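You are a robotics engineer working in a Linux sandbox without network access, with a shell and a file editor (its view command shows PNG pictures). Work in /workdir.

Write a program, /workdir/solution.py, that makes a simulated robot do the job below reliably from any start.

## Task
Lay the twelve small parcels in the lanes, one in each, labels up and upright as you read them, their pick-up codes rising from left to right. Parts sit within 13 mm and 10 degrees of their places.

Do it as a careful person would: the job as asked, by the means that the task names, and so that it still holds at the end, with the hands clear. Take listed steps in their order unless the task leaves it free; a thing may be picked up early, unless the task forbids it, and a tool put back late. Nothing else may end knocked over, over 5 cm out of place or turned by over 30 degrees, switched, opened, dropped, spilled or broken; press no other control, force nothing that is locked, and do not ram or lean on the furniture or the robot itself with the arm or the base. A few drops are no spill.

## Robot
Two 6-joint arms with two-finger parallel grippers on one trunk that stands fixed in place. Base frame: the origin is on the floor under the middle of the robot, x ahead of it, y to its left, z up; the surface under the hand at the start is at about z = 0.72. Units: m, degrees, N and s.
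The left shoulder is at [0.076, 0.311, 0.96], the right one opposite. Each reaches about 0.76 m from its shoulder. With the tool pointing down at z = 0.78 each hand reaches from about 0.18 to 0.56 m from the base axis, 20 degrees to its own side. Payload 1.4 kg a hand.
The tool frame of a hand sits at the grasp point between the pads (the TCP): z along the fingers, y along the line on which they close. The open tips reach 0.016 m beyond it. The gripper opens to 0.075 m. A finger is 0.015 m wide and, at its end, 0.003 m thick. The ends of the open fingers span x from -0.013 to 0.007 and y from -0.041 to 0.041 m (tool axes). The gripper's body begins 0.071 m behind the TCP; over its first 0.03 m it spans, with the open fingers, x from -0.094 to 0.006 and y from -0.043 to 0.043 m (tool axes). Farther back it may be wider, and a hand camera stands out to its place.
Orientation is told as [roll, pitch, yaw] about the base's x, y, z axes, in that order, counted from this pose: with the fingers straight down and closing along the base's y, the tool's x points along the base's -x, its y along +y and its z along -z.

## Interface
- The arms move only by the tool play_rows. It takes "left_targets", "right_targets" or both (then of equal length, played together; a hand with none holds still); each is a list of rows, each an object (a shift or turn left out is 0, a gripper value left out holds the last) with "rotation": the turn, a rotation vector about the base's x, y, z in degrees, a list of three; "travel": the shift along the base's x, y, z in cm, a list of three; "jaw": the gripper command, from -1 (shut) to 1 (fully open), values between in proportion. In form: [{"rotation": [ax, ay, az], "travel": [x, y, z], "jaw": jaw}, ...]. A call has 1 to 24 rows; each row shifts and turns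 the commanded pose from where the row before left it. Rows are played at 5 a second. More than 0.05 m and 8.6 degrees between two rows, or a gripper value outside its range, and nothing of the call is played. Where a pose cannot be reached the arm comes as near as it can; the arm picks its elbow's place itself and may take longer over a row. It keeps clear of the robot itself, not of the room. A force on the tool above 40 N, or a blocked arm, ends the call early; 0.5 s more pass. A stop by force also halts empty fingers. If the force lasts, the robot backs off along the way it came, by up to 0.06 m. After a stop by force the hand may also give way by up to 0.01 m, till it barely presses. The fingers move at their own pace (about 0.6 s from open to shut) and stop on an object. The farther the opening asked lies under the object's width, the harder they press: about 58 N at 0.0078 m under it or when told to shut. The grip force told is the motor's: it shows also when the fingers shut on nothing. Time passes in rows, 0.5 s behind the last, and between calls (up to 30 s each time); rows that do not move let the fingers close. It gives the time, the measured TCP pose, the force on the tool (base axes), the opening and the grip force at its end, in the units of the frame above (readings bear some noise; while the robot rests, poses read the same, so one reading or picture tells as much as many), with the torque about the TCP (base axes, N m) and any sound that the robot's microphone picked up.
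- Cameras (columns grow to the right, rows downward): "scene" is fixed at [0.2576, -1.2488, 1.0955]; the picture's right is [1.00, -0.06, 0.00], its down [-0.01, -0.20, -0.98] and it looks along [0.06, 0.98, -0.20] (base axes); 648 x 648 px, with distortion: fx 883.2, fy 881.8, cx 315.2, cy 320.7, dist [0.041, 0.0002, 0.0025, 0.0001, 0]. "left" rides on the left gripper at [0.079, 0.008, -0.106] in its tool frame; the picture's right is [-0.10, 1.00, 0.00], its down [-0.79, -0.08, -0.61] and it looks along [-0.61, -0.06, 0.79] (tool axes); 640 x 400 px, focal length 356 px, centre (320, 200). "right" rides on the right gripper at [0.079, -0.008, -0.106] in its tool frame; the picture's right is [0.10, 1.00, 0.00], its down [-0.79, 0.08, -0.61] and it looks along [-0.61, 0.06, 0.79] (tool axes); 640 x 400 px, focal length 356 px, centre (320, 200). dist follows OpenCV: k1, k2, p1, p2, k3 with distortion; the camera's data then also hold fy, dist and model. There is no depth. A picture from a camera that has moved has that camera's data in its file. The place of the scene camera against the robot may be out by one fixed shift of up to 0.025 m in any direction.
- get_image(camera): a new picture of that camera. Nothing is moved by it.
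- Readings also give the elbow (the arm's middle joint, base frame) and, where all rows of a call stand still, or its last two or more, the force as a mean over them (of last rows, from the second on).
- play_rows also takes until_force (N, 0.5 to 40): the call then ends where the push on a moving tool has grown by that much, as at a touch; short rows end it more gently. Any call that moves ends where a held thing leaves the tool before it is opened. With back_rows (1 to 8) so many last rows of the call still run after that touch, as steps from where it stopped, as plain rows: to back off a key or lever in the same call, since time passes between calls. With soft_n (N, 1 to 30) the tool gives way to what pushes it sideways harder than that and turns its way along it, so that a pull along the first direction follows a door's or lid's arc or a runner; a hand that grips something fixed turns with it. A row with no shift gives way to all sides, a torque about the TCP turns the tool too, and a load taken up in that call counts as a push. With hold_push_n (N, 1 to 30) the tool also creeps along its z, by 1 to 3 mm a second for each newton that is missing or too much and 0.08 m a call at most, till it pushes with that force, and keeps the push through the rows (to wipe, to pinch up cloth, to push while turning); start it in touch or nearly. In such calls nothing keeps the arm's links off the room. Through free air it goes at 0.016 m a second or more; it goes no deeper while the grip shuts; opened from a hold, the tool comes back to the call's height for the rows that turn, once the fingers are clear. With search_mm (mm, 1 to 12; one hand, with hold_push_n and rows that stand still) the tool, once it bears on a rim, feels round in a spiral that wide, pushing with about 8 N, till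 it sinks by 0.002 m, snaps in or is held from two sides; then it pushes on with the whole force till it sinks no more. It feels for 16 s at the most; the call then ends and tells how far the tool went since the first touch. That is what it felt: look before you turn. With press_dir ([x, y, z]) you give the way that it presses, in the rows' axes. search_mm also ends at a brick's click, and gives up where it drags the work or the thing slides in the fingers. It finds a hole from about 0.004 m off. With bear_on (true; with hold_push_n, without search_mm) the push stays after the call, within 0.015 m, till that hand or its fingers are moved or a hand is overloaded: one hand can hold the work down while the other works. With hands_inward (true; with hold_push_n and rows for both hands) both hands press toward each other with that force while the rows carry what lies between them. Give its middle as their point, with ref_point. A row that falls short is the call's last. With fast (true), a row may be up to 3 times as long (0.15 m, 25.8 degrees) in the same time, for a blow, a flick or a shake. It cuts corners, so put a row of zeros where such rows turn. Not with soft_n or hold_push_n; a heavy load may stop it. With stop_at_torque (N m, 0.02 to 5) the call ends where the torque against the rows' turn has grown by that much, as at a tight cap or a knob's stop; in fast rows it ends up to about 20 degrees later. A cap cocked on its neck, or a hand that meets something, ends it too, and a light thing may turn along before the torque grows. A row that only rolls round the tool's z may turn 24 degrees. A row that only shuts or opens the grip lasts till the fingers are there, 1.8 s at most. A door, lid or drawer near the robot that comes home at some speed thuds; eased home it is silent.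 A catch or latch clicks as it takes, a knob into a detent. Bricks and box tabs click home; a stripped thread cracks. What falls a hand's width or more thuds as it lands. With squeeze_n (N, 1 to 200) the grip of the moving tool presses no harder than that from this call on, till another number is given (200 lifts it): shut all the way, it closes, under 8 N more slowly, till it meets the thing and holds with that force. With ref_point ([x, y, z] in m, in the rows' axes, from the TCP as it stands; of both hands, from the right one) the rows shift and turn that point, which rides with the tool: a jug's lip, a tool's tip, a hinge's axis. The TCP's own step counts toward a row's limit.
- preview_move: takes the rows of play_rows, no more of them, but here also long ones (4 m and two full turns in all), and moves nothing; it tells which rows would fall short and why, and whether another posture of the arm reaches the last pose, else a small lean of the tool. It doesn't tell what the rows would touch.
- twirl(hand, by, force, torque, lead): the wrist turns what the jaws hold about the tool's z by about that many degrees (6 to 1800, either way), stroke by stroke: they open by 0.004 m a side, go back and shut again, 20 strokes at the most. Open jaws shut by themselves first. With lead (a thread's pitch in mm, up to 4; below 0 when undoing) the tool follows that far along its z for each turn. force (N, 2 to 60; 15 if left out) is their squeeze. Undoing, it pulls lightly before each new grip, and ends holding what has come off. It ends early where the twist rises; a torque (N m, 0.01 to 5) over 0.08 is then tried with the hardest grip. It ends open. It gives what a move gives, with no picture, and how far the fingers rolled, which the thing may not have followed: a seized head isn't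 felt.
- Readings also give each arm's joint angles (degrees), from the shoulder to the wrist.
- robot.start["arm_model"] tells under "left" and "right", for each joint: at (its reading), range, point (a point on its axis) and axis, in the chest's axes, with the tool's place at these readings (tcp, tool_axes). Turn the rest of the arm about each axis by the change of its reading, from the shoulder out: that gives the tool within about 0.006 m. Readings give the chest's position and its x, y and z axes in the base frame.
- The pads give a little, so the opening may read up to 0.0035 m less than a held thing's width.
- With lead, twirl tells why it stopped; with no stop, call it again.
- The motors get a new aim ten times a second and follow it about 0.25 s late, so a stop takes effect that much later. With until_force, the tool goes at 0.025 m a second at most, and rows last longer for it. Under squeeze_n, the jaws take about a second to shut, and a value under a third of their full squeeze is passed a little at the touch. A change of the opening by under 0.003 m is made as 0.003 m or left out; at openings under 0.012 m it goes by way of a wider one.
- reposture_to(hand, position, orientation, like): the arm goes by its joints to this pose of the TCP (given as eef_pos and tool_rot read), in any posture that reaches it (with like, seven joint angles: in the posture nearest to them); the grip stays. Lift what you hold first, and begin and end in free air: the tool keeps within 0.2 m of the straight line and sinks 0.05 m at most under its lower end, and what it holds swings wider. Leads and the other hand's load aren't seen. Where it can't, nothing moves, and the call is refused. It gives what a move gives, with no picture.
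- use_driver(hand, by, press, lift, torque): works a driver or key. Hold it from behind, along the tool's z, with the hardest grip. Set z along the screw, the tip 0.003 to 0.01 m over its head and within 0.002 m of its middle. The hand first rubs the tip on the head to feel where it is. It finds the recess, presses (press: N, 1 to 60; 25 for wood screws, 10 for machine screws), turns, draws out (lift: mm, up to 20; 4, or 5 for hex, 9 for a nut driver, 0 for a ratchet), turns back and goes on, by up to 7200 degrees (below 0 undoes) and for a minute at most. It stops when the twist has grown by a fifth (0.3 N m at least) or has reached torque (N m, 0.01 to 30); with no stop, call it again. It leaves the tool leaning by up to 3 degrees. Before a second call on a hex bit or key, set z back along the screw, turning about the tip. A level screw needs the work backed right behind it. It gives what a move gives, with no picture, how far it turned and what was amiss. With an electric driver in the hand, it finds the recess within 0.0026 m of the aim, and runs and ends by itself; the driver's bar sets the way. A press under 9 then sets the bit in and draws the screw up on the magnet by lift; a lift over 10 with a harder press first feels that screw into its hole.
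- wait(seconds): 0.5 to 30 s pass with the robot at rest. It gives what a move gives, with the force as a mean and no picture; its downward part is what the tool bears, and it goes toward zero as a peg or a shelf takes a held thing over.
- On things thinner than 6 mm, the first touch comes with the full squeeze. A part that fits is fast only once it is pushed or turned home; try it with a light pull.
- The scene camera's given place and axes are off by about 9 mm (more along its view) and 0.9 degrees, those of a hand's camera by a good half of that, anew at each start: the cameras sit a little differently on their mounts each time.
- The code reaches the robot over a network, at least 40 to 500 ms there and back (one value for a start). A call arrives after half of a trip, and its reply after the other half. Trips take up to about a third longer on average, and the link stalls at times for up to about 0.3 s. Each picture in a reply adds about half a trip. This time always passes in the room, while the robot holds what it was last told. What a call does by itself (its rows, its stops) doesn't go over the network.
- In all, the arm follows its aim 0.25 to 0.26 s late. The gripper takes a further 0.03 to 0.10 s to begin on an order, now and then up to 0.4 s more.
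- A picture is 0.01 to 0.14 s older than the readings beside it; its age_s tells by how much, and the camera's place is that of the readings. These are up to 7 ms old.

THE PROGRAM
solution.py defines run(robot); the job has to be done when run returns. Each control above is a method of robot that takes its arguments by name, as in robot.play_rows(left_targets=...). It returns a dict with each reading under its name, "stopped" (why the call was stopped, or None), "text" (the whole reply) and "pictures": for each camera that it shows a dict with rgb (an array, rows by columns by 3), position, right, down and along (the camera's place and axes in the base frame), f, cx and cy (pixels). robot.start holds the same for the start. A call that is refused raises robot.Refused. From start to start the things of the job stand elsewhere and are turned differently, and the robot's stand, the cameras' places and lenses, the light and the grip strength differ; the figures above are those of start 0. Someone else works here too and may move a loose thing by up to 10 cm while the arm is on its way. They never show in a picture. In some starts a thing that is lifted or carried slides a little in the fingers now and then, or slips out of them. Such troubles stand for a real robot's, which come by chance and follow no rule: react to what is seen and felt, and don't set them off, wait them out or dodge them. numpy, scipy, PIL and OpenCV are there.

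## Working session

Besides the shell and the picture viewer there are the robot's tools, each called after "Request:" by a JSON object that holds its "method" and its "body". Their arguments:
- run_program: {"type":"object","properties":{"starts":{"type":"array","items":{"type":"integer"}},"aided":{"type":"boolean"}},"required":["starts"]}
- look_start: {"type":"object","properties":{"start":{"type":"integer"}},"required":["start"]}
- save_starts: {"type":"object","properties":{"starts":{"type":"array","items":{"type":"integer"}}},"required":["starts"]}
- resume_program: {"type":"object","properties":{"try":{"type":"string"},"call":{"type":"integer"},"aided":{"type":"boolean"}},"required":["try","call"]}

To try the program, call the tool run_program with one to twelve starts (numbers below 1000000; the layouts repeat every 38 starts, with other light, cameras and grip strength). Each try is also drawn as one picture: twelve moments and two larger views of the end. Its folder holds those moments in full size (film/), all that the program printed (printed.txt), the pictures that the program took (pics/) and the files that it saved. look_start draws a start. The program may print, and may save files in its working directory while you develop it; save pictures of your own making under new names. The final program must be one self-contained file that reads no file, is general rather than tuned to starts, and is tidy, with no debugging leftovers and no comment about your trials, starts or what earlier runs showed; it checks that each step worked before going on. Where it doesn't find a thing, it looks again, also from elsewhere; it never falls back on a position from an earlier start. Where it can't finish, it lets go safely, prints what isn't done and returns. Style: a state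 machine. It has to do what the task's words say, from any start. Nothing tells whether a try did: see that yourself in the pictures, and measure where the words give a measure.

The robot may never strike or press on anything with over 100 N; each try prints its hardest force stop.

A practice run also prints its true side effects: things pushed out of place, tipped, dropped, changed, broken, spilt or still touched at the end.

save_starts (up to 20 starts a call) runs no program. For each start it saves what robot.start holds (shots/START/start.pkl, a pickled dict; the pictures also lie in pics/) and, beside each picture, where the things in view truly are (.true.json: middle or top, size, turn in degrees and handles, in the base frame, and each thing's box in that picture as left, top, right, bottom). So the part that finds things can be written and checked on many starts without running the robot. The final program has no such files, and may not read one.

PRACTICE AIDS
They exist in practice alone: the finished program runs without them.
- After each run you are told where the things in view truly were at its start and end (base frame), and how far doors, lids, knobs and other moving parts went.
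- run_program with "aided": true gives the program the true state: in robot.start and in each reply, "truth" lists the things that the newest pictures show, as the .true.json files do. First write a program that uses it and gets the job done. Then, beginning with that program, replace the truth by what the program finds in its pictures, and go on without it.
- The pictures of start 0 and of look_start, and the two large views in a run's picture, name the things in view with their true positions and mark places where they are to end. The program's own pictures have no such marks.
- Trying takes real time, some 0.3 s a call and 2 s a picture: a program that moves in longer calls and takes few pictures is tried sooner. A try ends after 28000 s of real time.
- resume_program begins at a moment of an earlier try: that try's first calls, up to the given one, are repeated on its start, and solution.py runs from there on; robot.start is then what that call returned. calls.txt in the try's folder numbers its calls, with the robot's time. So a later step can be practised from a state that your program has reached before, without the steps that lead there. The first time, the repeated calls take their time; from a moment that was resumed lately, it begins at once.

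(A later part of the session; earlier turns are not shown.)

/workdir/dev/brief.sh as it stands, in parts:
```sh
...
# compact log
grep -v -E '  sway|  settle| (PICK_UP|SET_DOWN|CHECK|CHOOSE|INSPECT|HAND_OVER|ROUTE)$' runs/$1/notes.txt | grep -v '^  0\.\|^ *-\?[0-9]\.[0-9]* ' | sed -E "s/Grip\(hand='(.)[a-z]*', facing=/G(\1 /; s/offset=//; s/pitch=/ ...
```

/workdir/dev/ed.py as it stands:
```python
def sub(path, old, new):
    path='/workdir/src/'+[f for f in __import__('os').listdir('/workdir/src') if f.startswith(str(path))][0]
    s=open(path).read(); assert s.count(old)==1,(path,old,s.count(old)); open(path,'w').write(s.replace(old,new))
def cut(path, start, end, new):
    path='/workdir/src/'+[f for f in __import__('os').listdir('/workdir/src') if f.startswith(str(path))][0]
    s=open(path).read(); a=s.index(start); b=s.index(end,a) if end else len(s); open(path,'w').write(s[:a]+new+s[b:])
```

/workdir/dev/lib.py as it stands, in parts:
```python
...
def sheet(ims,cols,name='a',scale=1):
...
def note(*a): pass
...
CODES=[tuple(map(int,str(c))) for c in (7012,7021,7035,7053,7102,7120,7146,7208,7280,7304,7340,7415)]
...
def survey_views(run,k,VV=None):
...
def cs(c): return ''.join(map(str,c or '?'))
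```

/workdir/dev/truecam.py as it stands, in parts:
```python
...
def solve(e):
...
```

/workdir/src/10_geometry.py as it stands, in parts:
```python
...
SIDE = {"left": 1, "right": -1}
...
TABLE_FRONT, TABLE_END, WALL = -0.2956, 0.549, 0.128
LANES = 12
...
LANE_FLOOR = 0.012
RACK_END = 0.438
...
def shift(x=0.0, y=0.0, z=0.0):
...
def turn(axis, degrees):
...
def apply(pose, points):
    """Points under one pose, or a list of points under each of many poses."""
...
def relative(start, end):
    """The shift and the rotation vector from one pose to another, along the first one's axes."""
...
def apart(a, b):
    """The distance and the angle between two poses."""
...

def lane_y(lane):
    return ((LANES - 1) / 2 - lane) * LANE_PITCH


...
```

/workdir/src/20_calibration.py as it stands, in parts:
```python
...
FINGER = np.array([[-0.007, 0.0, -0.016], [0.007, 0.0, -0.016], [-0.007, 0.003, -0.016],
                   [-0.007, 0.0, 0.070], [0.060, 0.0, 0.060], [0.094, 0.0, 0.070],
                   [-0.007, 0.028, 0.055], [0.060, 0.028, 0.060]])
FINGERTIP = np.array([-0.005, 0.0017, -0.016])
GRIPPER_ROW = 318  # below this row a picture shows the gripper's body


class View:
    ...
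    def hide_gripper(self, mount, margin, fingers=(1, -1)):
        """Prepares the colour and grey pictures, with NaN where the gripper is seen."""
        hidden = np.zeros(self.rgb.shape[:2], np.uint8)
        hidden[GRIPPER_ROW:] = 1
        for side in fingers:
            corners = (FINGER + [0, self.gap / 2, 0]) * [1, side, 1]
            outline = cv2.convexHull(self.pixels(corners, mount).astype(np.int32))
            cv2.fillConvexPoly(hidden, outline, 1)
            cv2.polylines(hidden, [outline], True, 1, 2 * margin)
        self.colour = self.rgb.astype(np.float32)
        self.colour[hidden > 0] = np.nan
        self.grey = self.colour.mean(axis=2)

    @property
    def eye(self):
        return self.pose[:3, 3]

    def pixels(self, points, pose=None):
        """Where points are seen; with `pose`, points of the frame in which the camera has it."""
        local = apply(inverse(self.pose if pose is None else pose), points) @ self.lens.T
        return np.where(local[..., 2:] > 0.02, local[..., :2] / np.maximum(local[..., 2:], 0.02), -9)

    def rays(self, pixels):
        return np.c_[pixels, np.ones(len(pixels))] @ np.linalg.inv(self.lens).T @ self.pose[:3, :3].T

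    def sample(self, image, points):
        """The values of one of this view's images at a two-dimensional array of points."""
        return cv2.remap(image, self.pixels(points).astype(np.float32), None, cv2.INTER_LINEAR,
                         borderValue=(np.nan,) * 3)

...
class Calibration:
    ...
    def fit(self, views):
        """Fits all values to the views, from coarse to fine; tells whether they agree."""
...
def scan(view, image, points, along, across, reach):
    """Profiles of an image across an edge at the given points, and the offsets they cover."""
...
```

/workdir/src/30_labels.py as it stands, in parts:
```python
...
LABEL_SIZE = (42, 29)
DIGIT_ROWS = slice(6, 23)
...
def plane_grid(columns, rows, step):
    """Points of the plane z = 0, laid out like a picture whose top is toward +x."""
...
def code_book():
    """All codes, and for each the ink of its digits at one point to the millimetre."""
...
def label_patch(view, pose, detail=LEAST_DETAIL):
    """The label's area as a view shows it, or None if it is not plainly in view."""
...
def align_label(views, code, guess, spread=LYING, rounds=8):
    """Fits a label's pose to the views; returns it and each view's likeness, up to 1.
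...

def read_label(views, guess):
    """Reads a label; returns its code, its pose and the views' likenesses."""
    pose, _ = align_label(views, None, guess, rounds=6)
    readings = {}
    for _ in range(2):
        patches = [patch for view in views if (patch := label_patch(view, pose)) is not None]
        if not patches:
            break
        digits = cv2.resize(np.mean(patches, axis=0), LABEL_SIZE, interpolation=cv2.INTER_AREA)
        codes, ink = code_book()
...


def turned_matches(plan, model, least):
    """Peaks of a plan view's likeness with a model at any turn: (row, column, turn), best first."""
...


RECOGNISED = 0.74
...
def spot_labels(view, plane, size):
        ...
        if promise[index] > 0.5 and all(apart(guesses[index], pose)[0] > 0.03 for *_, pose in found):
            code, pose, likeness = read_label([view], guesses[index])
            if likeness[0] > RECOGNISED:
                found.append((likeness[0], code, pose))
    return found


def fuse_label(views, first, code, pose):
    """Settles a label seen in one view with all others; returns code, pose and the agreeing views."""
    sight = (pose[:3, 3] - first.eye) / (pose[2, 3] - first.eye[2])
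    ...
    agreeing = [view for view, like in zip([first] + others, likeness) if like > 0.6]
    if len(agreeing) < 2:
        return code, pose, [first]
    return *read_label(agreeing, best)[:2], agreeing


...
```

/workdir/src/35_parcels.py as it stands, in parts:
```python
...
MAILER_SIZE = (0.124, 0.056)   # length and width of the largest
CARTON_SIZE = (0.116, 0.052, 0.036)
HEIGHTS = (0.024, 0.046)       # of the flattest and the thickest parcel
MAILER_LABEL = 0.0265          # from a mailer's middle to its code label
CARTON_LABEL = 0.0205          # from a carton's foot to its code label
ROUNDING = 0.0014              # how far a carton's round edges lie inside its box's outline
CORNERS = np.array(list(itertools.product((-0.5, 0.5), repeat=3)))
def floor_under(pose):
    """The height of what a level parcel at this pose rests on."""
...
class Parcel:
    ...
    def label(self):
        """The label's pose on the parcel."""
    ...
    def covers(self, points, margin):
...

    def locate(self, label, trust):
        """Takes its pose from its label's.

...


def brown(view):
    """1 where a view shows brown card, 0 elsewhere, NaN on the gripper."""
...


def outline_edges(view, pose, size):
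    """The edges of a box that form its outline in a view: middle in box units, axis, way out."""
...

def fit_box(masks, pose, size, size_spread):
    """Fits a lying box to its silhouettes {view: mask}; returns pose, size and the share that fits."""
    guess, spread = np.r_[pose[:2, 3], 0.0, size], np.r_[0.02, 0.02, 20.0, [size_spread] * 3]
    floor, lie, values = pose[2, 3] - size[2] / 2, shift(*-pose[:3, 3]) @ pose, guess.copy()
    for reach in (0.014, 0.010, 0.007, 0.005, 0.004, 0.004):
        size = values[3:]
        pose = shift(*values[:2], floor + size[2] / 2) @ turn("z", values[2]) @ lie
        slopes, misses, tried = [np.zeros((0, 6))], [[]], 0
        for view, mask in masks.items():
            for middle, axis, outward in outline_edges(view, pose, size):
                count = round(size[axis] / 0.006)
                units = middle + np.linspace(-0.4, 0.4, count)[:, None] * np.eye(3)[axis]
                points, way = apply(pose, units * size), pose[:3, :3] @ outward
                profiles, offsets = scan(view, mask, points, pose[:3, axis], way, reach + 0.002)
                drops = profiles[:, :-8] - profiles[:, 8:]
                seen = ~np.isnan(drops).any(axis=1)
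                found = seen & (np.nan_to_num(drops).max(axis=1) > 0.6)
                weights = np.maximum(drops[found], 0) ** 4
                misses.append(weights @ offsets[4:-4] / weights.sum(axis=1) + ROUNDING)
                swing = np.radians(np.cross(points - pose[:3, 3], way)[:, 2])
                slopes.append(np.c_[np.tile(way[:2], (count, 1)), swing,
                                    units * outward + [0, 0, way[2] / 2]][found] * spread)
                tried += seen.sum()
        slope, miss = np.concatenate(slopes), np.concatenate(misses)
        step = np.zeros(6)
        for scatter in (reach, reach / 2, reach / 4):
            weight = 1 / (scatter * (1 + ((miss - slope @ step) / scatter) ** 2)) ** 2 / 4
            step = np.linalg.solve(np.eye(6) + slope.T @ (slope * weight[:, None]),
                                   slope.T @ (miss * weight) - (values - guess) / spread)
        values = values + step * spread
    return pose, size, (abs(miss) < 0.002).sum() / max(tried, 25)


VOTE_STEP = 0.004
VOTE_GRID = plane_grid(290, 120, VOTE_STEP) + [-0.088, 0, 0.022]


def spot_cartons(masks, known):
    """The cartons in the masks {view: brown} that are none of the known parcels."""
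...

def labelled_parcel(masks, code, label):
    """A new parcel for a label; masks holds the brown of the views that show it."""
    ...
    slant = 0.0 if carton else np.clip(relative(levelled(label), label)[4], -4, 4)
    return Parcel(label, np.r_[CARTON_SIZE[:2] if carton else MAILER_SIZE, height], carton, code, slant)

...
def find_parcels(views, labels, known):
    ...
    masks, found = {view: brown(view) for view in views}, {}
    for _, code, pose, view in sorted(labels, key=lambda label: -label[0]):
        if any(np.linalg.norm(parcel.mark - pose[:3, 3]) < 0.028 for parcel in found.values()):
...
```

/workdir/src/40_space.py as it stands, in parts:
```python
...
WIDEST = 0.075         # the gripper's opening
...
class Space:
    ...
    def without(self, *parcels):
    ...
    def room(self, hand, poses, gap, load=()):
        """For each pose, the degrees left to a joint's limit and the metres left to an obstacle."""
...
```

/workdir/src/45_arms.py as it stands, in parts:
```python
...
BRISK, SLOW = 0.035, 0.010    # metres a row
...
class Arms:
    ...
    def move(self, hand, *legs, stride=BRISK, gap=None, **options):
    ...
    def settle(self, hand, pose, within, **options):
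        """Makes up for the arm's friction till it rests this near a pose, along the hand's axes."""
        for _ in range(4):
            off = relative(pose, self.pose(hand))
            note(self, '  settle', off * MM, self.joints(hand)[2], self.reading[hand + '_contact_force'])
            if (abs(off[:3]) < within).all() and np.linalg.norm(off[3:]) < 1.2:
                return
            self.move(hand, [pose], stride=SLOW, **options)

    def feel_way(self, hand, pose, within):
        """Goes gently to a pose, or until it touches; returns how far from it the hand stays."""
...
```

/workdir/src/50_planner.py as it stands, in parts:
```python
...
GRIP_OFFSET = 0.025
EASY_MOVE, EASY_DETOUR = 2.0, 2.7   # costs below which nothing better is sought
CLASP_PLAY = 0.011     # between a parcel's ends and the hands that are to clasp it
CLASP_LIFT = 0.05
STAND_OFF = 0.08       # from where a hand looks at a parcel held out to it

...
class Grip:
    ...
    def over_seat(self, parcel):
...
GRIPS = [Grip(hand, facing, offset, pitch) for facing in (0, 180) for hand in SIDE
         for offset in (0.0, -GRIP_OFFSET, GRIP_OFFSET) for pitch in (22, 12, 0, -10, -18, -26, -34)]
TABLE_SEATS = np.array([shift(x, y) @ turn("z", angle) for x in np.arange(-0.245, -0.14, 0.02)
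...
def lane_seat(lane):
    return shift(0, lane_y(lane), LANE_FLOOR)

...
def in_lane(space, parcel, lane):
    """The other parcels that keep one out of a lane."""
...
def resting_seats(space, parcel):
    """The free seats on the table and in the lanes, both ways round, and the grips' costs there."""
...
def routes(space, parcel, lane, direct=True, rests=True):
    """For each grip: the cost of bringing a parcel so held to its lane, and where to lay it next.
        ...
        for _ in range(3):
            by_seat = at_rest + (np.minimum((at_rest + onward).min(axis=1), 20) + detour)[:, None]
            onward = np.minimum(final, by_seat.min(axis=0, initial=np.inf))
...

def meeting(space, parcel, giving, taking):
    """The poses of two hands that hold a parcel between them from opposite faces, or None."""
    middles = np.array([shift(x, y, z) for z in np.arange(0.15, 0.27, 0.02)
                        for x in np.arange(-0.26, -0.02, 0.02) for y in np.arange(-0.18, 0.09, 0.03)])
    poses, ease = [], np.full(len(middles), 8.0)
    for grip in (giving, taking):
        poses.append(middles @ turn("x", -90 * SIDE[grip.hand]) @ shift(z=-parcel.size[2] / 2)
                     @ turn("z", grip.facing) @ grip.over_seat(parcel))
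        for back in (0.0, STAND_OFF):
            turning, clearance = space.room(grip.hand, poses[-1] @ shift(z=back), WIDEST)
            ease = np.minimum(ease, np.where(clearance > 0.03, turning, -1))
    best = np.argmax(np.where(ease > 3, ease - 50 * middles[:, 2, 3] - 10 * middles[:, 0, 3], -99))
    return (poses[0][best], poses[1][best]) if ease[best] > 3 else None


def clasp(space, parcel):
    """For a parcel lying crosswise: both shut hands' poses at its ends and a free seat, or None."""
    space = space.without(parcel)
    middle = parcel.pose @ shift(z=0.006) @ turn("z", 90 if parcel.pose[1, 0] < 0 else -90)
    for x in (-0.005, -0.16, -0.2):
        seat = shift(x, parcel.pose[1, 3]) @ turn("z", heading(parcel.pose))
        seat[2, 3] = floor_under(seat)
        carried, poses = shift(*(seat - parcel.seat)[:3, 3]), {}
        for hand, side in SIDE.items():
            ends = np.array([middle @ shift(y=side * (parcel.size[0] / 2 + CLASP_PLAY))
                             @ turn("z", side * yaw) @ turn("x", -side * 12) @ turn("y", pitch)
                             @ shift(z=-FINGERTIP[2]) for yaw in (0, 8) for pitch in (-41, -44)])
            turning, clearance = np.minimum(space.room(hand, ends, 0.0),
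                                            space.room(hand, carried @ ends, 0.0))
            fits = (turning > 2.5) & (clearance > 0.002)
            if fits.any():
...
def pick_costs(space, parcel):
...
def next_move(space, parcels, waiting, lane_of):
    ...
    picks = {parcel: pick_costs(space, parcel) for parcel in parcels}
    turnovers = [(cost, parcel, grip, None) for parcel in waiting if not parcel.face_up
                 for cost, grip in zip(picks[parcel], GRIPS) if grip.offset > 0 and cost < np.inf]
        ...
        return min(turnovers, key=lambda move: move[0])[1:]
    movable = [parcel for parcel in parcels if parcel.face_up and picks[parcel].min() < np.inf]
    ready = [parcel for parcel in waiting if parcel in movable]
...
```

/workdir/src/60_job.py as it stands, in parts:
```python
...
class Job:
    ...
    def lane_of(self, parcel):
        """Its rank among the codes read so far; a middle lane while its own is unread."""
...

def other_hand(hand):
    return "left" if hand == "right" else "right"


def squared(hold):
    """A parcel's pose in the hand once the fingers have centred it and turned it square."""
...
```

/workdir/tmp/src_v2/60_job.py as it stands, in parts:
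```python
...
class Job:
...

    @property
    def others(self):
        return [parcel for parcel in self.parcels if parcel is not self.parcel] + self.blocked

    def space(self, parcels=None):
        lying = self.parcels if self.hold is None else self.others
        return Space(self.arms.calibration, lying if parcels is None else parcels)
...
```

View /workdir/tmp/a.png

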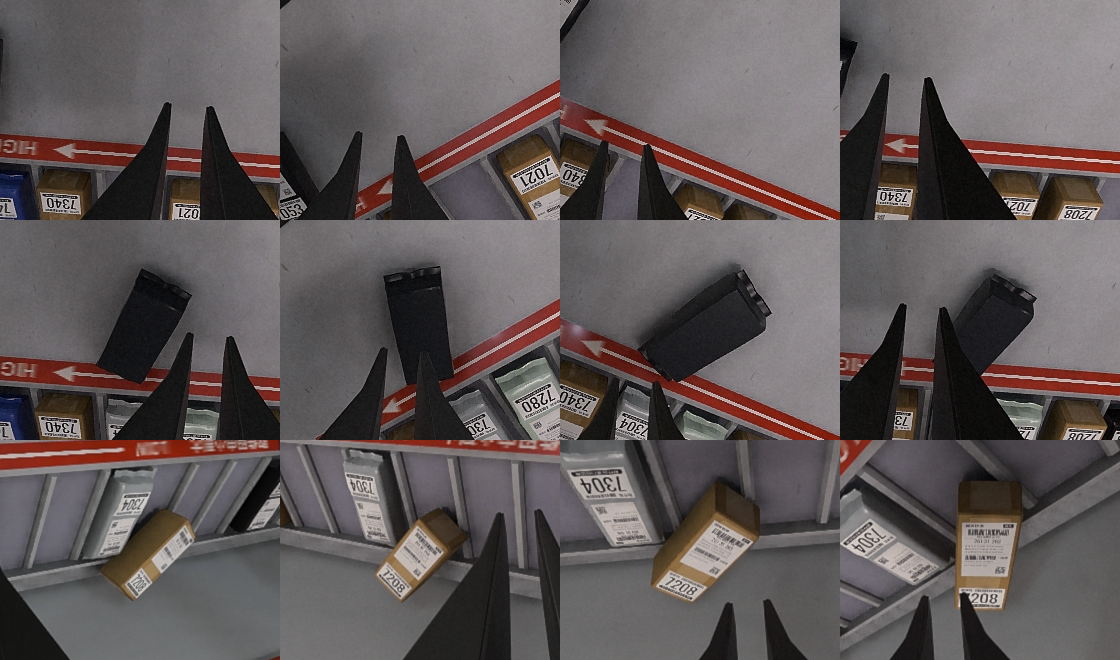

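```bash
cd /workdir; while pgrep -f t_spots >/dev/null; do sleep 5; done; cat tmp/s0.log tmp/s1.log; ls tmp/spots | wc -l; cat > /tmp/t.py <<'EOF'
exec(open('/workdir/dev/lib.py').read())
import os
n=0;bad=[];good=[];votes_bad=0;cnt=collections.Counter()
for f in sorted(os.listdir('/workdir/tmp/spots')):
    L=pickle.load(open('/workdir/tmp/spots/'+f,'rb'));L.sort(key=lambda l:-l[0]);groups=[]
    for l in L:
        g=[g for g in groups if np.linalg.norm(g[0][2][:3,3]-l[2][:3,3])<.028]
        (g[0].append(l) if g else groups.append([l]))
    for g in groups:
        cnt[len(g)]+=1
        cs_=[cs(l[1]) for l in g]
        for l in g:(good if l[1] in CODES else bad).append(l[0])
        if any(l[1] not in CODES for l in g) or len(set(cs_))>1: print(f,[(cs(l[1]),round(l[0],3)) for l in g],g[0][2][:3,3]*1e3)
print(len(good),len(bad),np.percentile(good,[0,1,5,25,50]),cnt)
EOF
python /tmp/t.py | sed 's/np.float64//g' | cut -c1-200
```

```text
58
013_start13_6.pkl [('7120', (0.942)), ('7120', (0.94)), ('7120', (0.936)), ('7120', (0.934)), ('7120', (0.93)), ('7120', (0.929)), ('7120', (0.921)), ('7120', (0.914)), ('1120', (0.912))] [-24.54  33.
013_start16_1.pkl [('7035', (0.93)), ('7035', (0.919)), ('7035', (0.919)), ('7035', (0.897)), ('1035', (0.882))] [-162.31   96.7    24.09]
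2612 2 [0.81 0.87 0.9  0.92 0.93] Counter({3: 258, 4: 184, 5: 78, 2: 69, 6: 17, 11: 14, 9: 13, 10: 9, 8: 5, 12: 3, 15: 2, 7: 1})
```

```bash
cd /workdir; sed -n 75,135p src/20_calibration.py; cat > /tmp/t.py <<'EOF'
exec(open('/workdir/dev/lib.py').read())
def tints(view):
    level=np.log(cv2.GaussianBlur(view.colour,(3,3),0)+4)
    f=np.dstack([level[...,0]-level[...,1],level[...,1]-level[...,2],level.mean(axis=2)])
    bare=view.sample(f,plane_grid(108,20,0.01)+[-0.195,0,0]).reshape(-1,3)
    return f-np.nanmedian(bare,axis=0),np.nanmedian(bare,axis=0)
for run in ('013_start13','013_start5','013_start23','012_start2'):
    C,V,P=survey_views(run,0);F={v:tints(v) for v in V}
    print(run,'table level',np.array([F[v][1][2] for v in V if v.hand=='left']))
    for p in sorted([p for p in P if p.code],key=lambda p:p.code):
        pose=p.pose@p.label;pts=apply(pose,plane_grid(30,4,0.001)+[-0.0185,0,-0.001])
        s=np.array([np.nanmedian(v.sample(F[v][0],pts).reshape(-1,3),axis=0) for v in V if label_patch(v,pose) is not None])
        print('  ',cs(p.code),np.nanmedian(s,axis=0),np.nanstd(s,axis=0))
    pts=np.array([[[x,lane_y(l),.012] for x in(-.03,0,.03)] for l in (0,2,3,4,6,7,9,10,11)])
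    s=np.concatenate([v.sample(F[v][0],pts).reshape(-1,3) for v in V]);print('   lane',np.nanpercentile(s,[10,50,90],axis=0).T)
EOF
python /tmp/t.py 2>&1 | grep -v Warn
```

```text
# ----------------------------------------------------------------------------
# Calibration: the rack's known edges tell where the arms truly are
# ----------------------------------------------------------------------------

class Calibration:
    """Maps between what the motors read and true poses in the table frame.

    Its values are the rack's x, y and turn before the robot and, for each arm,
    the shoulder's pose (6), five joint zeros, the sag of two wrist joints and
    the camera's seat on its mount (6).
    """

    ARM_GUESS = np.r_[np.zeros(4), -0.5, 0.0, 1.1, -0.5, np.zeros(3), -1.2, -0.8, np.zeros(6)]
    ARM_SPREAD = np.r_[[0.01] * 3, [1.5] * 3, 0.7, 0.7, 2.5, 2.5, 4.0, 0.5, 0.7,
                       0.004, 0.004, 0.006, [0.5] * 3]
    VIEW_SPREAD = np.r_[[0.0004] * 3, [0.08] * 3]

    def __init__(self, rack_x=0.0, rack_y=0.0):
        self.guess = np.r_[rack_x, rack_y, 0.0, self.ARM_GUESS, self.ARM_GUESS]
        self.spread = np.r_[0.05, 0.08, 3.0, self.ARM_SPREAD, self.ARM_SPREAD]
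        self.adopt(self.guess.copy())

    def adopt(self, values):
        self.values = values
        self.arm = dict(zip(SIDE, values[3:].reshape(2, -1)))
        self.base = turn("z", -values[2]) @ shift(-values[0], -values[1], -TABLE_HEIGHT)
        self.shoulder = {hand: self.base @ SHOULDER[hand] @ nudge(self.arm[hand][:6]) for hand in SIDE}
        self.from_table = {hand: inverse(pose) for hand, pose in self.shoulder.items()}

    def mount(self, hand):
        return moved(CAMERA_MOUNT[hand], self.arm[hand][13:])

    def joint_error(self, hand, q):
        arm, pitch = self.arm[hand], np.radians(q[..., 1:4].sum(axis=-1) - 180)
        error = np.zeros_like(q) + np.r_[0.0, arm[6:11]]
        error[..., 3] += arm[11] * np.sin(pitch)
        error[..., 4] += arm[12] * np.sin(np.radians(q[..., 4])) * np.cos(pitch)
        return error

    def hand_pose(self, hand, q):
        return self.shoulder[hand] @ forward(q + self.joint_error(hand, q))

    def camera_pose(self, view):
        return moved(self.hand_pose(view.hand, view.joints) @ self.mount(view.hand), view.slack)

    def joints(self, hand, pose):
        """The readings of the joints at which the hand truly has this pose."""
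        q = joints_for(self.from_table[hand] @ pose)
        return q - self.joint_error(hand, q - self.joint_error(hand, q))

    def fit(self, views):
        """Fits all values to the views, from coarse to fine; tells whether they agree."""
        stages = [(strip_sides, 0.060, 12.0), (strip_sides, 0.020, 3.0), (strip_outline, 0.020, 3.0),
                  (rack_edges, 0.016, 2.0), (rack_edges, 0.006, 1.0), (rack_edges, 0.003, 0.6)]
        tips = fingertips(views)
        for view in views:
            view.hide_gripper(self.mount(view.hand), 22)
            view.place(self)
        for finder, reach, scatter in stages:
  return fnb._ureduce(a, func=_nanmedian, keepdims=keepdims,
  s=np.array([np.nanmedian(v.sample(F[v][0],pts).reshape(-1,3),axis=0) for v in V if label_patch(v,pose) is not None])
013_start13 table level [5.02 4.84  nan 4.65 4.68 4.73 4.81  nan 4.74 4.68 4.8   nan 4.78 4.98]
   7012 [ 0.01 -0.01 -2.2 ] [0.02 0.03 0.47]
   7021 [ 0.17  0.31 -0.26] [0.09 0.17 0.1 ]
   7035 [0.03 0.04 0.65] [0.   0.   0.04]
   7053 [ 0.01  0.   -0.62] [0.01 0.03 0.58]
   7120 [ 0.28  0.04 -0.17] [0.02 0.01 0.1 ]
   7146 [-0.    0.02 -1.25] [0.01 0.01 0.32]
   7280 [-0.08  0.07  0.13] [0.01 0.01 0.11]
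   7304 [-0.04 -0.03  0.16] [0. 0. 0.]
   7340 [ 0.21  0.36 -0.44] [0.01 0.04 0.17]
   7415 [-0.22 -0.58 -0.39] [0.07 0.07 0.18]
   lane [[-0.02  0.01  0.02]
 [-0.1  -0.08 -0.06]
 [-0.37 -0.09  0.14]]
013_start5 table level [4.9  4.88  nan 4.85 4.88 4.8  4.96  nan 4.94 4.91 4.94  nan 4.98 4.91]
   7012 [-0.01 -0.01 -2.81] [0.01 0.   0.05]
   7021 [ 0.26  0.5  -0.28] [0. 0. 0.]
   7035 [0.01 0.04 0.45] [0.   0.   0.05]
   7053 [-0.   -0.02 -1.32] [0.01 0.03 0.22]
   7120 [ 0.29  0.05 -0.08] [0.02 0.   0.05]
   7146 [ 0.04  0.03 -1.15] [0.   0.01 0.42]
   7280 [-0.06  0.08  0.04] [0.   0.01 0.1 ]
   7304 [-0.02 -0.    0.12] [0. 0. 0.]
   7340 [ 0.22  0.41 -0.39] [0.01 0.03 0.1 ]
   7415 [-0.28 -0.65 -0.53] [0.05 0.05 0.07]
   lane [[-0.01  0.    0.02]
 [-0.09 -0.07 -0.05]
 [-0.39 -0.09  0.04]]
013_start23 table level [4.8  4.87  nan 4.6  4.73 4.73 4.88  nan 4.91 4.79 4.67  nan 4.84 4.77]
   7012 [-0.   0.  -2.7] [0.  0.  0.1]
   7021 [ 0.25  0.48 -0.25] [0.01 0.   0.03]
   7035 [0.02 0.04 0.47] [0.   0.   0.09]
   7053 [-0.01  0.   -0.16] [0.01 0.   0.09]
   7120 [0.28 0.06 0.01] [0.02 0.   0.02]
   7146 [ 0.02  0.03 -0.59] [0.   0.   0.19]
   7280 [-0.07  0.07  0.19] [0.   0.   0.01]
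   7304 [-0.03 -0.    0.07] [0.   0.   0.06]
   7340 [ 0.2   0.34 -0.51] [0.02 0.03 0.09]
   7415 [-0.24 -0.6  -0.4 ] [0.07 0.08 0.07]
   lane [[-0.01  0.01  0.03]
 [-0.09 -0.08 -0.06]
 [-0.47 -0.15  0.02]]
012_start2 table level [4.9  4.86  nan 4.8  4.87 4.87 4.86 5.1  4.92 4.83 4.9   nan 4.85 5.01]
   7012 [-0.01 -0.03 -2.08] [0.03 0.05 0.32]
   7021 [ 0.26  0.48 -0.21] [0.01 0.   0.1 ]
   7035 [0.02 0.03 0.46] [0.   0.   0.05]
   7053 [-0.05 -0.12 -1.32] [0.01 0.03 0.2 ]
   7120 [ 0.29  0.05 -0.12] [0.01 0.   0.09]
   7146 [ 0.02  0.02 -1.08] [0.01 0.01 0.62]
   7280 [-0.07  0.07  0.1 ] [0.   0.01 0.04]
   7304 [-0.03 -0.01  0.12] [0.   0.01 0.02]
   7340 [ 0.21  0.36 -0.45] [0.02 0.03 0.1 ]
   7415 [-0.25 -0.62 -0.52] [0.05 0.04 0.09]
   lane [[-0.01  0.01  0.02]
 [-0.09 -0.08 -0.06]
 [-0.41 -0.14  0.04]]
```

```bash
cd /workdir; cat > /tmp/t.py <<'EOF'
exec(open('/workdir/dev/lib.py').read())
import warnings;warnings.simplefilter('ignore')
ims=[]
def wrapping(view):
    level=np.log(cv2.GaussianBlur(view.colour,(5,5),0)+4)
    f=np.dstack([level[...,0]-level[...,1],level[...,1]-level[...,2],level.mean(axis=2)])
    bare=view.sample(f,plane_grid(108,36,0.01)+[-0.11,0,0]).reshape(-1,3)
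    f=f-np.nanmedian(f,axis=(0,1))*[1,1,0]-[0,0,np.nanmedian(bare[:,2])]
    w,y,b=f.transpose(2,0,1)
    out=np.dstack([(abs(w)>.025)*255,((y>.04)|(y<-.14))*255,((b<-.9)|(b>.4))*255]).astype(np.float32);out[np.isnan(w)]=60
    return out,np.clip(np.dstack([128+w*1200,128+y*800,128+b*120]),0,255)
for run,k,i in (('013_start13',0,8),('013_start5',0,17),('013_start13',-1,13),('012_start2',0,20)):
    C,V,P=survey_views(run,k);v=V[i];ims+=[v.rgb,*wrapping(v)]
sheet(ims,3,scale=.75)
EOF
python /tmp/t.py
```

```text
(no output)
```

View /workdir/tmp/a.png

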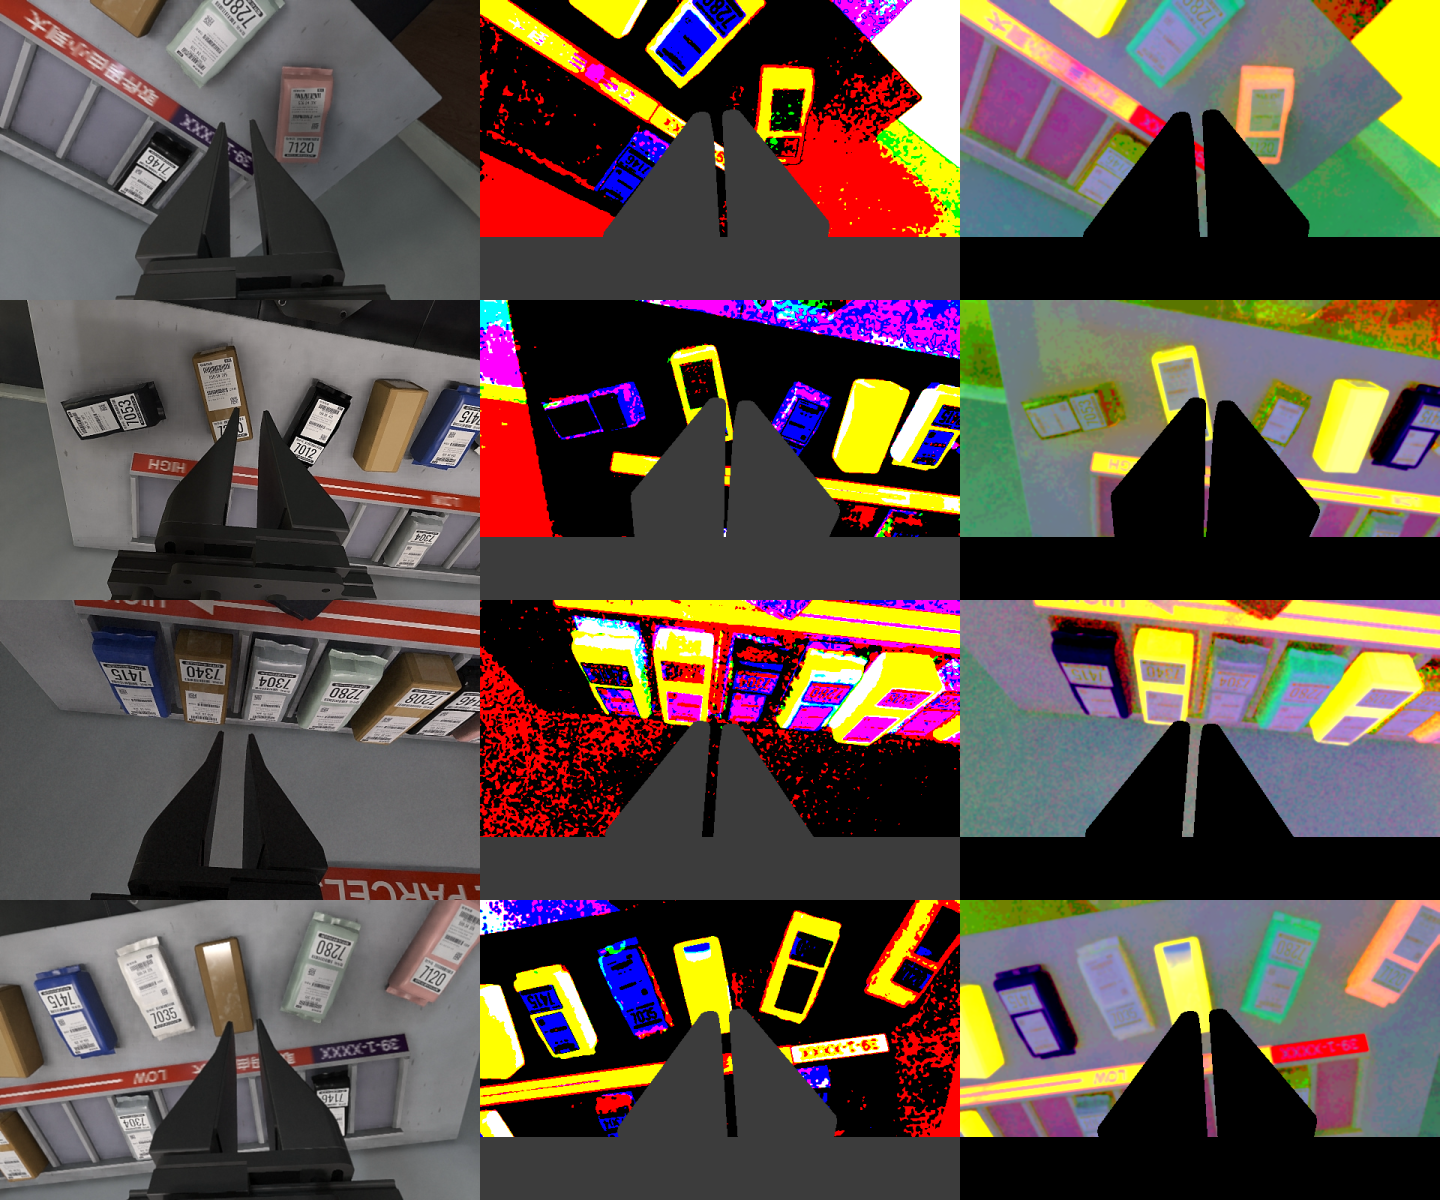

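```bash
cd /workdir; rm -rf tmp/src_v3; cp -r src tmp/src_v3; cat > /tmp/e.py <<'EOF'
exec(open('/workdir/dev/ed.py').read())
# ---- labels
cut(30, 'def read_label(views, guess):', 'def turned_matches', '''def read_label(view, guess):
    """Reads a label; returns its likeness, its code and its pose."""
    codes, ink = code_book()
    pose, readings = align_label([view], None, guess, rounds=6)[0], {None: (0.0, None, guess)}
    for _ in range(2):
        patch = label_patch(view, pose)
        if patch is None:
            break
        digits = cv2.resize(patch, LABEL_SIZE, interpolation=cv2.INTER_AREA)[DIGIT_ROWS, 2:-2]
        for code in map(tuple, codes[np.argsort(-ink @ digits.ravel())[:2]].tolist()):
            if code not in readings:
                fitted, likeness = align_label([view], code, pose, rounds=6)
                readings[code] = likeness[0], code, fitted
        pose = likest(readings.values())[2]
    return likest(readings.values())


def likest(readings):
    return max(readings, key=lambda reading: reading[0])


''')
sub(30, '''            code, pose, likeness = read_label([view], guesses[index])
            if likeness[0] > RECOGNISED:
                found.append((likeness[0], code, pose))
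''', '''            reading = read_label(view, guesses[index])
            if reading[0] > RECOGNISED:
                found.append(reading)
''')
sub(30, 'returns code, pose and the agreeing views', 'returns its pose and the agreeing views')
sub(30, '''    if len(agreeing) < 2:
        return code, pose, [first]
    return *read_label(agreeing, best)[:2], agreeing
''', '''    return (align_label(agreeing, code, best)[0], agreeing) if len(agreeing) > 1 else (pose, [first])
''')
# ---- parcels
sub(35, '''CARTON_SIZE = (0.116, 0.052, 0.036)
HEIGHTS = (0.024, 0.046)       # of the flattest and the thickest parcel
''', '''BOX_SIZE = (0.116, 0.052, 0.036)   # of a carton, and of a mailer without its flaps
HEIGHTS = (0.024, 0.046)       # of the flattest and the thickest parcel; all are wider than that
''')
sub(35, '''    @property
    def flat(self):''', '''    @property
    def on_side(self):
        return self.size[1] < HEIGHTS[1]

    @property
    def flat(self):''')
sub(35, '''    def locate(self, label, trust):''', '''    def turned(self):
        """The parcel as it will be once turned over or, if it is on its side, by a quarter."""
        length, width, height = self.size
        size = (length, np.clip(height, 0.051, 0.055), width) if self.on_side else self.size
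        return Parcel(self.pose, np.array(size), self.carton)

    def locate(self, label, trust):''')
cut(35, 'def brown(view):', 'def outline_edges', '''def tints(view):
    """A view's red over green, green over blue and brightness, as logarithms."""
    red, green, blue = cv2.split(np.log(cv2.GaussianBlur(view.colour, (3, 3), 0) + 4))
    return np.array([red - green, green - blue, (red + green + blue) / 3])


def brown(view):
    """1 where a view shows brown card, 0 elsewhere, NaN on the gripper."""
    warm, yellow = (tint - np.nanmedian(tint) for tint in tints(view)[:2])
    card = (yellow > 0.25) & (warm > 0.1) & (warm < 0.15 + yellow)
    return np.where(np.isnan(warm), np.nan, card).astype(np.float32)


def wrapping(view, known):
    """1 where a view shows something unknown, 0 on the bare table and rack, NaN elsewhere."""
    x, y = view.ground(0.008)
    judged = (x > TABLE_FRONT + 0.008) & (x < WALL) & (abs(y) < TABLE_END - 0.008) & ~np.isnan(view.grey)
    judged &= (abs(x + 0.083) > 0.017) | (abs(y) > RACK_END + 0.006)
    for parcel in known:
        judged &= ~view.silhouette(apply(parcel.pose, CORNERS * (parcel.size + 0.004)))
    if judged.sum() < 5000:
        return np.full(judged.shape, np.nan, np.float32)
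    warm, yellow, bright = (tint - np.median(tint[judged]) for tint in tints(view))
    odd = (abs(warm) > 0.045) | (abs(yellow + 0.05) > 0.11) | (abs(bright + 0.25) > 0.65)
    return np.where(judged, cv2.medianBlur(odd.astype(np.uint8), 5), np.nan).astype(np.float32)


''')
cut(35, 'def fit_box(', 'VOTE_STEP =', '''def fit_box(masks, pose, size, size_spread):
    """Fits a lying box to its silhouettes {view: mask}.

    Returns its pose and size, and the shares of its sides and of its ends that fit.
    """
    guess, spread = np.r_[pose[:2, 3], 0.0, size], np.r_[0.02, 0.02, 20.0, [size_spread] * 3]
    floor, lie, values = pose[2, 3] - size[2] / 2, shift(*-pose[:3, 3]) @ pose, guess.copy()
    for reach in (0.014, 0.010, 0.007, 0.006, 0.005, 0.005):
        size = values[3:]
        pose = shift(*values[:2], floor + size[2] / 2) @ turn("z", values[2]) @ lie
        slopes, misses, fitting, tried = [np.zeros((0, 6))], [[]], np.zeros(2), np.zeros(2)
        for view, mask in masks.items():
            for middle, axis, outward in outline_edges(view, pose, size):
                count = round(size[axis] / 0.006)
                units = middle + np.linspace(-0.4, 0.4, count)[:, None] * np.eye(3)[axis]
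                points, way = apply(pose, units * size), pose[:3, :3] @ outward
                profiles, offsets = scan(view, mask, points, pose[:3, axis], way, reach + 0.002)
                drops = profiles[:, :-8] - profiles[:, 8:]
                seen = ~np.isnan(drops).any(axis=1)
                found = seen & (np.nan_to_num(drops).max(axis=1) > 0.6)
                weights = np.maximum(drops[found], 0) ** 4
                misses.append(weights @ offsets[4:-4] / weights.sum(axis=1) + ROUNDING)
                swing = np.radians(np.cross(points - pose[:3, 3], way)[:, 2])
                slopes.append(np.c_[np.tile(way[:2], (count, 1)), swing,
                                    units * outward + [0, 0, way[2] / 2]][found] * spread)
                fitting[min(axis, 1)] += np.exp(-(misses[-1] / 0.004) ** 2).sum()
                tried[min(axis, 1)] += seen.sum()
        slope, miss = np.concatenate(slopes), np.concatenate(misses)
        step = np.zeros(6)
        for scatter in (reach, reach / 2, reach / 4):
            weight = 1 / (scatter * (1 + ((miss - slope @ step) / scatter) ** 2)) ** 2 / 4
            step = np.linalg.solve(np.eye(6) + slope.T @ (slope * weight[:, None]),
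                                   slope.T @ (miss * weight) - (values - guess) / spread)
        values = values + step * spread
    return pose, size, fitting / np.maximum(tried, [20, 6])


''')
cut(35, 'def spot_cartons(', 'def labelled_parcel', '''def spot_unlabelled(masks, known, carton):
    """The parcels in the masks {view: mask} that are none of the known ones, taken as face down."""
    votes = np.array([view.sample(mask, VOTE_GRID) for view, mask in masks.items()])
    plan = np.nansum(votes, axis=0) / np.maximum((~np.isnan(votes)).sum(axis=0), 1)
    plan[(VOTE_GRID[..., 0] < TABLE_FRONT) | (abs(VOTE_GRID[..., 1]) > TABLE_END)] = 0
    for parcel in known:
        plan[parcel.covers(VOTE_GRID, 0.008)] = 0
    model = np.pad(np.ones([round(side / VOTE_STEP) for side in BOX_SIZE[:2]]), 3)
    found = []
    for row, column, angle in turned_matches(plan.astype(np.float32), model, 0.45)[:20]:
        x, y, _ = VOTE_GRID[row, column]
        if any(parcel.covers([x, y, 0.02], 0.015) for parcel in known + found):
            continue
        seat = shift(x, y) @ turn("z", angle)
        fits = [fit_box(masks, shift(z=floor_under(seat) + size[2] / 2) @ seat @ turn("x", 180), size, 0.006)
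                for size in np.array(BOX_SIZE)[[[0, 1, 2], [0, 2, 1]]]]
        pose, size, shares = max(fits, key=lambda fit: fit[2].mean())
        note(None, 'unlabelled', carton, [(f[0][:3, 3] * 1e3, f[1] * 1e3, f[2] * 100) for f in fits])
        if shares.mean() > 0.4 and size[0] > 0.095:
            found.append(Parcel(pose, size, carton))
    return found[:LANES - len(known)]


''')
sub(35, 'np.r_[CARTON_SIZE[:2] if carton', 'np.r_[BOX_SIZE[:2] if carton')
cut(35, '    for _, code, pose, view in sorted(labels', None, '''    for _, _, pose, view in sorted(labels, key=lambda label: -label[0]):
        votes = collections.Counter()
        for likeness, code, other, _ in labels:
            votes[code] += likeness * (np.linalg.norm((other - pose)[:3, 3]) < 0.028)
        code = max(votes, key=votes.get)
        if code in found or any(np.linalg.norm(parcel.mark - pose[:3, 3]) < 0.028
                                for parcel in found.values()):
            continue
        pose, agreeing = fuse_label(views, view, code, pose)
        found[code] = known.get(code) or labelled_parcel(
            {view: masks[view] for view in agreeing}, code, pose)
        found[code].locate(pose, trust=0.2)
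        found[code].sightings = math.ceil(votes[code])
    parcels = list(found.values())[:LANES]
    if len(parcels) < LANES:
        parcels += spot_unlabelled(masks, parcels, carton=True)
    if len(parcels) < LANES:
        parcels += spot_unlabelled({view: wrapping(view, parcels) for view in views}, parcels, carton=False)
    return parcels
''')
# ---- views
sub(20, '''        hidden = np.zeros(self.rgb.shape[:2], np.uint8)
        hidden[GRIPPER_ROW:] = 1
        for side in fingers:
            corners = (FINGER + [0, self.gap / 2, 0]) * [1, side, 1]
            outline = cv2.convexHull(self.pixels(corners, mount).astype(np.int32))
            cv2.fillConvexPoly(hidden, outline, 1)
            cv2.polylines(hidden, [outline], True, 1, 2 * margin)
        self.colour = self.rgb.astype(np.float32)
        self.colour[hidden > 0] = np.nan
        self.grey = self.colour.mean(axis=2)
''', '''        self.colour = self.rgb.astype(np.float32)
        self.colour[GRIPPER_ROW:] = np.nan
        for side in fingers:
            corners = (FINGER + [0, self.gap / 2, 0]) * [1, side, 1]
            self.colour[self.silhouette(corners, mount, margin)] = np.nan
        self.grey = self.colour.mean(axis=2)

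    def silhouette(self, corners, pose=None, margin=0):
        """The pixels that a convex body covers, and so many more round it."""
        covered, pixels = np.zeros(self.rgb.shape[:2], np.uint8), self.pixels(corners, pose)
        if (pixels != UNSEEN).all():
            outline = cv2.convexHull(pixels.astype(np.int32))
            cv2.fillConvexPoly(covered, outline, 1)
            cv2.polylines(covered, [outline], True, 1, 2 * margin)
        return covered > 0
''')
sub(20, 'np.maximum(local[..., 2:], 0.02), -9)', 'np.maximum(local[..., 2:], 0.02), UNSEEN)')
sub(20, "GRIPPER_ROW = 318  # below this row a picture shows the gripper's body\n", "GRIPPER_ROW = 318  # below this row a picture shows the gripper's body\nUNSEEN = -9        # the pixel given for a point behind the camera\n")
sub(20, '''    def sample(self, image, points):''', '''    def ground(self, height):
        """For each pixel, the x and the y at which its ray comes down to this height."""
        rays = self.rays(np.indices(self.rgb.shape[:2])[::-1].reshape(2, -1).T)
        points = self.eye + rays * (height - self.eye[2]) / np.minimum(rays[:, 2:], -1e-6)
        return points.T[:2].reshape(2, *self.rgb.shape[:2])

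    def sample(self, image, points):''')
# ---- arms
sub(45, '''        """Makes up for the arm's friction till it rests this near a pose, along the hand's axes."""
        for _ in range(4):
            off = relative(pose, self.pose(hand))
''', '''        """Makes up for the arm's friction till it rests this near a pose, along the hand's axes.

        It gives up before it would press hard on something that holds the hand back.
        """
        pressed = np.zeros(3)
        for _ in range(4):
            off = relative(pose, self.pose(hand))
''')
sub(45, '''                return
            self.move(hand, [pose], stride=SLOW, **options)
''', '''                return
            if pressed.any() and np.linalg.norm(pressed + off[:3]) > 0.008:
                return
            pressed += off[:3]
            self.move(hand, [pose], stride=SLOW, **options)
''')
# ---- planner
sub(50, '(22, 12, 0, -10, -18, -26, -34)]', '(22, 12, 0, -10, -18, -26, -34, -42)]')
sub(50, '''EASY_MOVE, EASY_DETOUR = 2.0, 2.7   # costs below which nothing better is sought
''', '''EASY_MOVE, EASY_DETOUR = 2.0, 2.7   # costs below which nothing better is sought
DEAD_END = 20.0        # the cost of a seat from which no way to the lane is known
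LANE_AIM = -0.0035     # the middle of a lane's free length, between the strip and the back rail
''')
sub(50, 'return shift(0, lane_y(lane), LANE_FLOOR)', 'return shift(LANE_AIM, lane_y(lane), LANE_FLOOR)')
sub(50, 'min(axis=1), 20) + detour)', 'min(axis=1), DEAD_END) + detour)')
cut(50, 'def meeting(', 'def clasp(', '''def meeting(space, parcel, giving, taking):
    """The poses of two hands that hold a parcel between them so as to turn it, or None."""
    middles = np.array([shift(x, y, z) for z in np.arange(0.11, 0.27, 0.02)
                        for x in np.arange(-0.26, -0.02, 0.02) for y in np.arange(-0.18, 0.09, 0.03)])
    poses, ease, roll = [], np.full(len(middles), 8.0), 45 if parcel.on_side else 90
    for grip, shape in ((giving, parcel), (taking, parcel.turned())):
        poses.append(middles @ turn("x", -roll * SIDE[grip.hand]) @ shift(z=-shape.size[2] / 2)
                     @ turn("z", grip.facing) @ grip.over_seat(shape))
        for back in (0.0, STAND_OFF):
            turning, clearance = space.room(grip.hand, poses[-1] @ shift(z=back), WIDEST)
            ease = np.minimum(ease, np.where(clearance > 0.03, turning, -1))
    best = np.argmax(np.where(ease > 3, ease - 50 * middles[:, 2, 3] - 10 * middles[:, 0, 3], -99))
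    return (poses[0][best], poses[1][best]) if ease[best] > 3 else None


def turnover(space, parcel, givings):
    """The first of these grips from which the other hand can take a parcel and then lay it down.

    Returns that grip, the other hand's and the poses of both, or None.
    """
    space = space.without(parcel)
    at_rest = resting_seats(space, parcel.turned())[1].min(axis=0, initial=np.inf)
    for giving, pitch in itertools.product(givings, (-18, -26, -34)):
        taking = Grip(other_hand(giving.hand), 0, -GRIP_OFFSET, pitch)
        if at_rest[GRIPS.index(taking)] < np.inf and (poses := meeting(space, parcel, giving, taking)):
            return giving, taking, poses
    return None


''')
cut(50, '    turnovers = [(cost', '    movable = [', '''    for parcel in sorted(waiting, key=lambda parcel: picks[parcel].min()):
        givings = [GRIPS[index] for index in np.argsort(picks[parcel]) if picks[parcel][index] < np.inf
                   and GRIPS[index].offset > 0 and GRIPS[index].pitch >= -18 * (not parcel.on_side)]
        if not parcel.face_up and givings and (plan := turnover(space, parcel, givings)):
            return parcel, plan[0], None
''')
cut(50, '    movable = [', None, '''    movable = [parcel for parcel in parcels if picks[parcel].min() < np.inf]
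    ready = [parcel for parcel in waiting if parcel in movable]
    blockers = {parcel: in_lane(space, parcel, lane_of(parcel)) for parcel in ready if parcel.face_up}
    perched = [parcel for parcel in ready if not parcel.flat]
    free = [parcel for parcel in blockers if not blockers[parcel]]
    in_the_way = [parcel for parcel in ready if any(parcel in own for own in blockers.values())]
    crowding = [parcel for parcel in movable for stuck in waiting
                if picks[stuck].min() == np.inf and apart(parcel.pose, stuck.pose)[0] < 0.2
                and pick_costs(space.without(parcel), stuck).min() < np.inf]
    unturned = [parcel for parcel in ready if not parcel.face_up]
    for group, direct, rests, worst in (
            (perched, True, True, np.inf), (free, True, False, EASY_MOVE), (free, True, True, DEAD_END),
            (in_the_way, False, True, np.inf), (crowding + unturned, False, True, np.inf)):
        moves = []
        for parcel in group:
            costs, seats = routes(space, parcel, lane_of(parcel), direct and parcel.face_up, rests)
            best = np.argmin(picks[parcel] + costs)
            moves.append((picks[parcel][best] + costs[best], parcel, GRIPS[best], seats[best]))
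            if rests and moves[-1][0] < EASY_DETOUR:
                break
        if moves and min(move[0] for move in moves) < worst:
            return min(moves, key=lambda move: move[0])[1:]
    return None
''')
sub(10, '''def lane_y(lane):''', '''def other_hand(hand):
    return "left" if hand == "right" else "right"


def lane_y(lane):''')
sub(60, '''def other_hand(hand):
    return "left" if hand == "right" else "right"


''', '')
EOF
python /tmp/e.py; sed -n '150,215p' src/60_job.py
```

```text
                pose = self.space().viewpoint(hand, target, side * yaw, pitch, side * roll, distance)
                if pose is not None:
                    poses[hand] = pose
            if poses:
                self.go_both(poses, PEERING_GAP)
                views += [self.arms.look(hand) for hand in poses]
        self.go_both(resting, PEERING_GAP)
        return views

    def calibrate(self, views):
        self.calibrated = self.arms.calibration.fit(views + self.first_views)
        note(self, 'calibration', self.calibrated, self.arms.calibration.values)
        for view in views:
            view.hide_gripper(self.arms.calibration.mount(view.hand), 6)
        return self.calibrated

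    def look_at(self, hand, parcel, yaw):
        """Takes a picture of a lying parcel; returns it, or None if the hand cannot."""
        pose = self.space().viewpoint(hand, parcel.mark, yaw, distance=0.21 if parcel.face_up else 0.28)
        if pose is None:
            return None
        self.go(hand, pose, WIDEST)
        return self.arms.look(hand)

    def look_closer(self, parcel):
        """Two more pictures of a parcel, by the hand on its side."""
        hand = "left" if parcel.pose[1, 3] > self.arms.calibration.base[1, 3] else "right"
        views = [self.look_at(hand, parcel, yaw) for yaw in (-25, 25)]
        self.park(hand)
        return [view for view in views if view is not None]

    def follow(self, view):
        """Brings the chosen parcel's pose up to date; tells whether the view shows it."""
        parcel = self.parcel
        if not parcel.face_up:
            pose, _, share = fit_box({view: brown(view)}, parcel.pose, parcel.size, 0.0001)
            note(self, 'box', share, relative(parcel.pose, pose) * MM)
            if share > 0.55:
                parcel.pose = pose
            return share > 0.55
        label = follow_label(view, parcel.code, parcel.pose @ parcel.label)
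        note(self, 'label', label is not None and relative(parcel.pose @ parcel.label, label) * MM)
        if label is not None:
            parcel.locate(label, trust=0.5)
        return label is not None

    def sight(self):
        """Looks for the chosen parcel from where the hand is and, failing that, from elsewhere."""
        hand = self.grip.hand
        if self.follow(self.arms.look(hand)):
            return True
        view = self.look_at(hand, self.parcel, heading(self.arms.pose(hand)))
        return view is not None and self.follow(view)

    def review_hold(self):
        """Looks at the label between the fingers, as the parcel may have slid."""
        hand, parcel = self.grip.hand, self.parcel
        view, mount = self.arms.look(hand), self.arms.calibration.mount(hand)
        view.hide_gripper(mount, 0, fingers=())
        here = view.pose @ inverse(mount)
        expected = here @ self.hold @ parcel.label
        label = held_label(view, parcel.code, expected)
        note(self, 'held', label is not None and relative(expected, label) * MM, self.arms.gap(hand))
        if label is not None and (apart(expected, label) > np.array([0.003, 3.5])).any():
            self.hold = squared(inverse(here) @ label @ inverse(parcel.label))
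```

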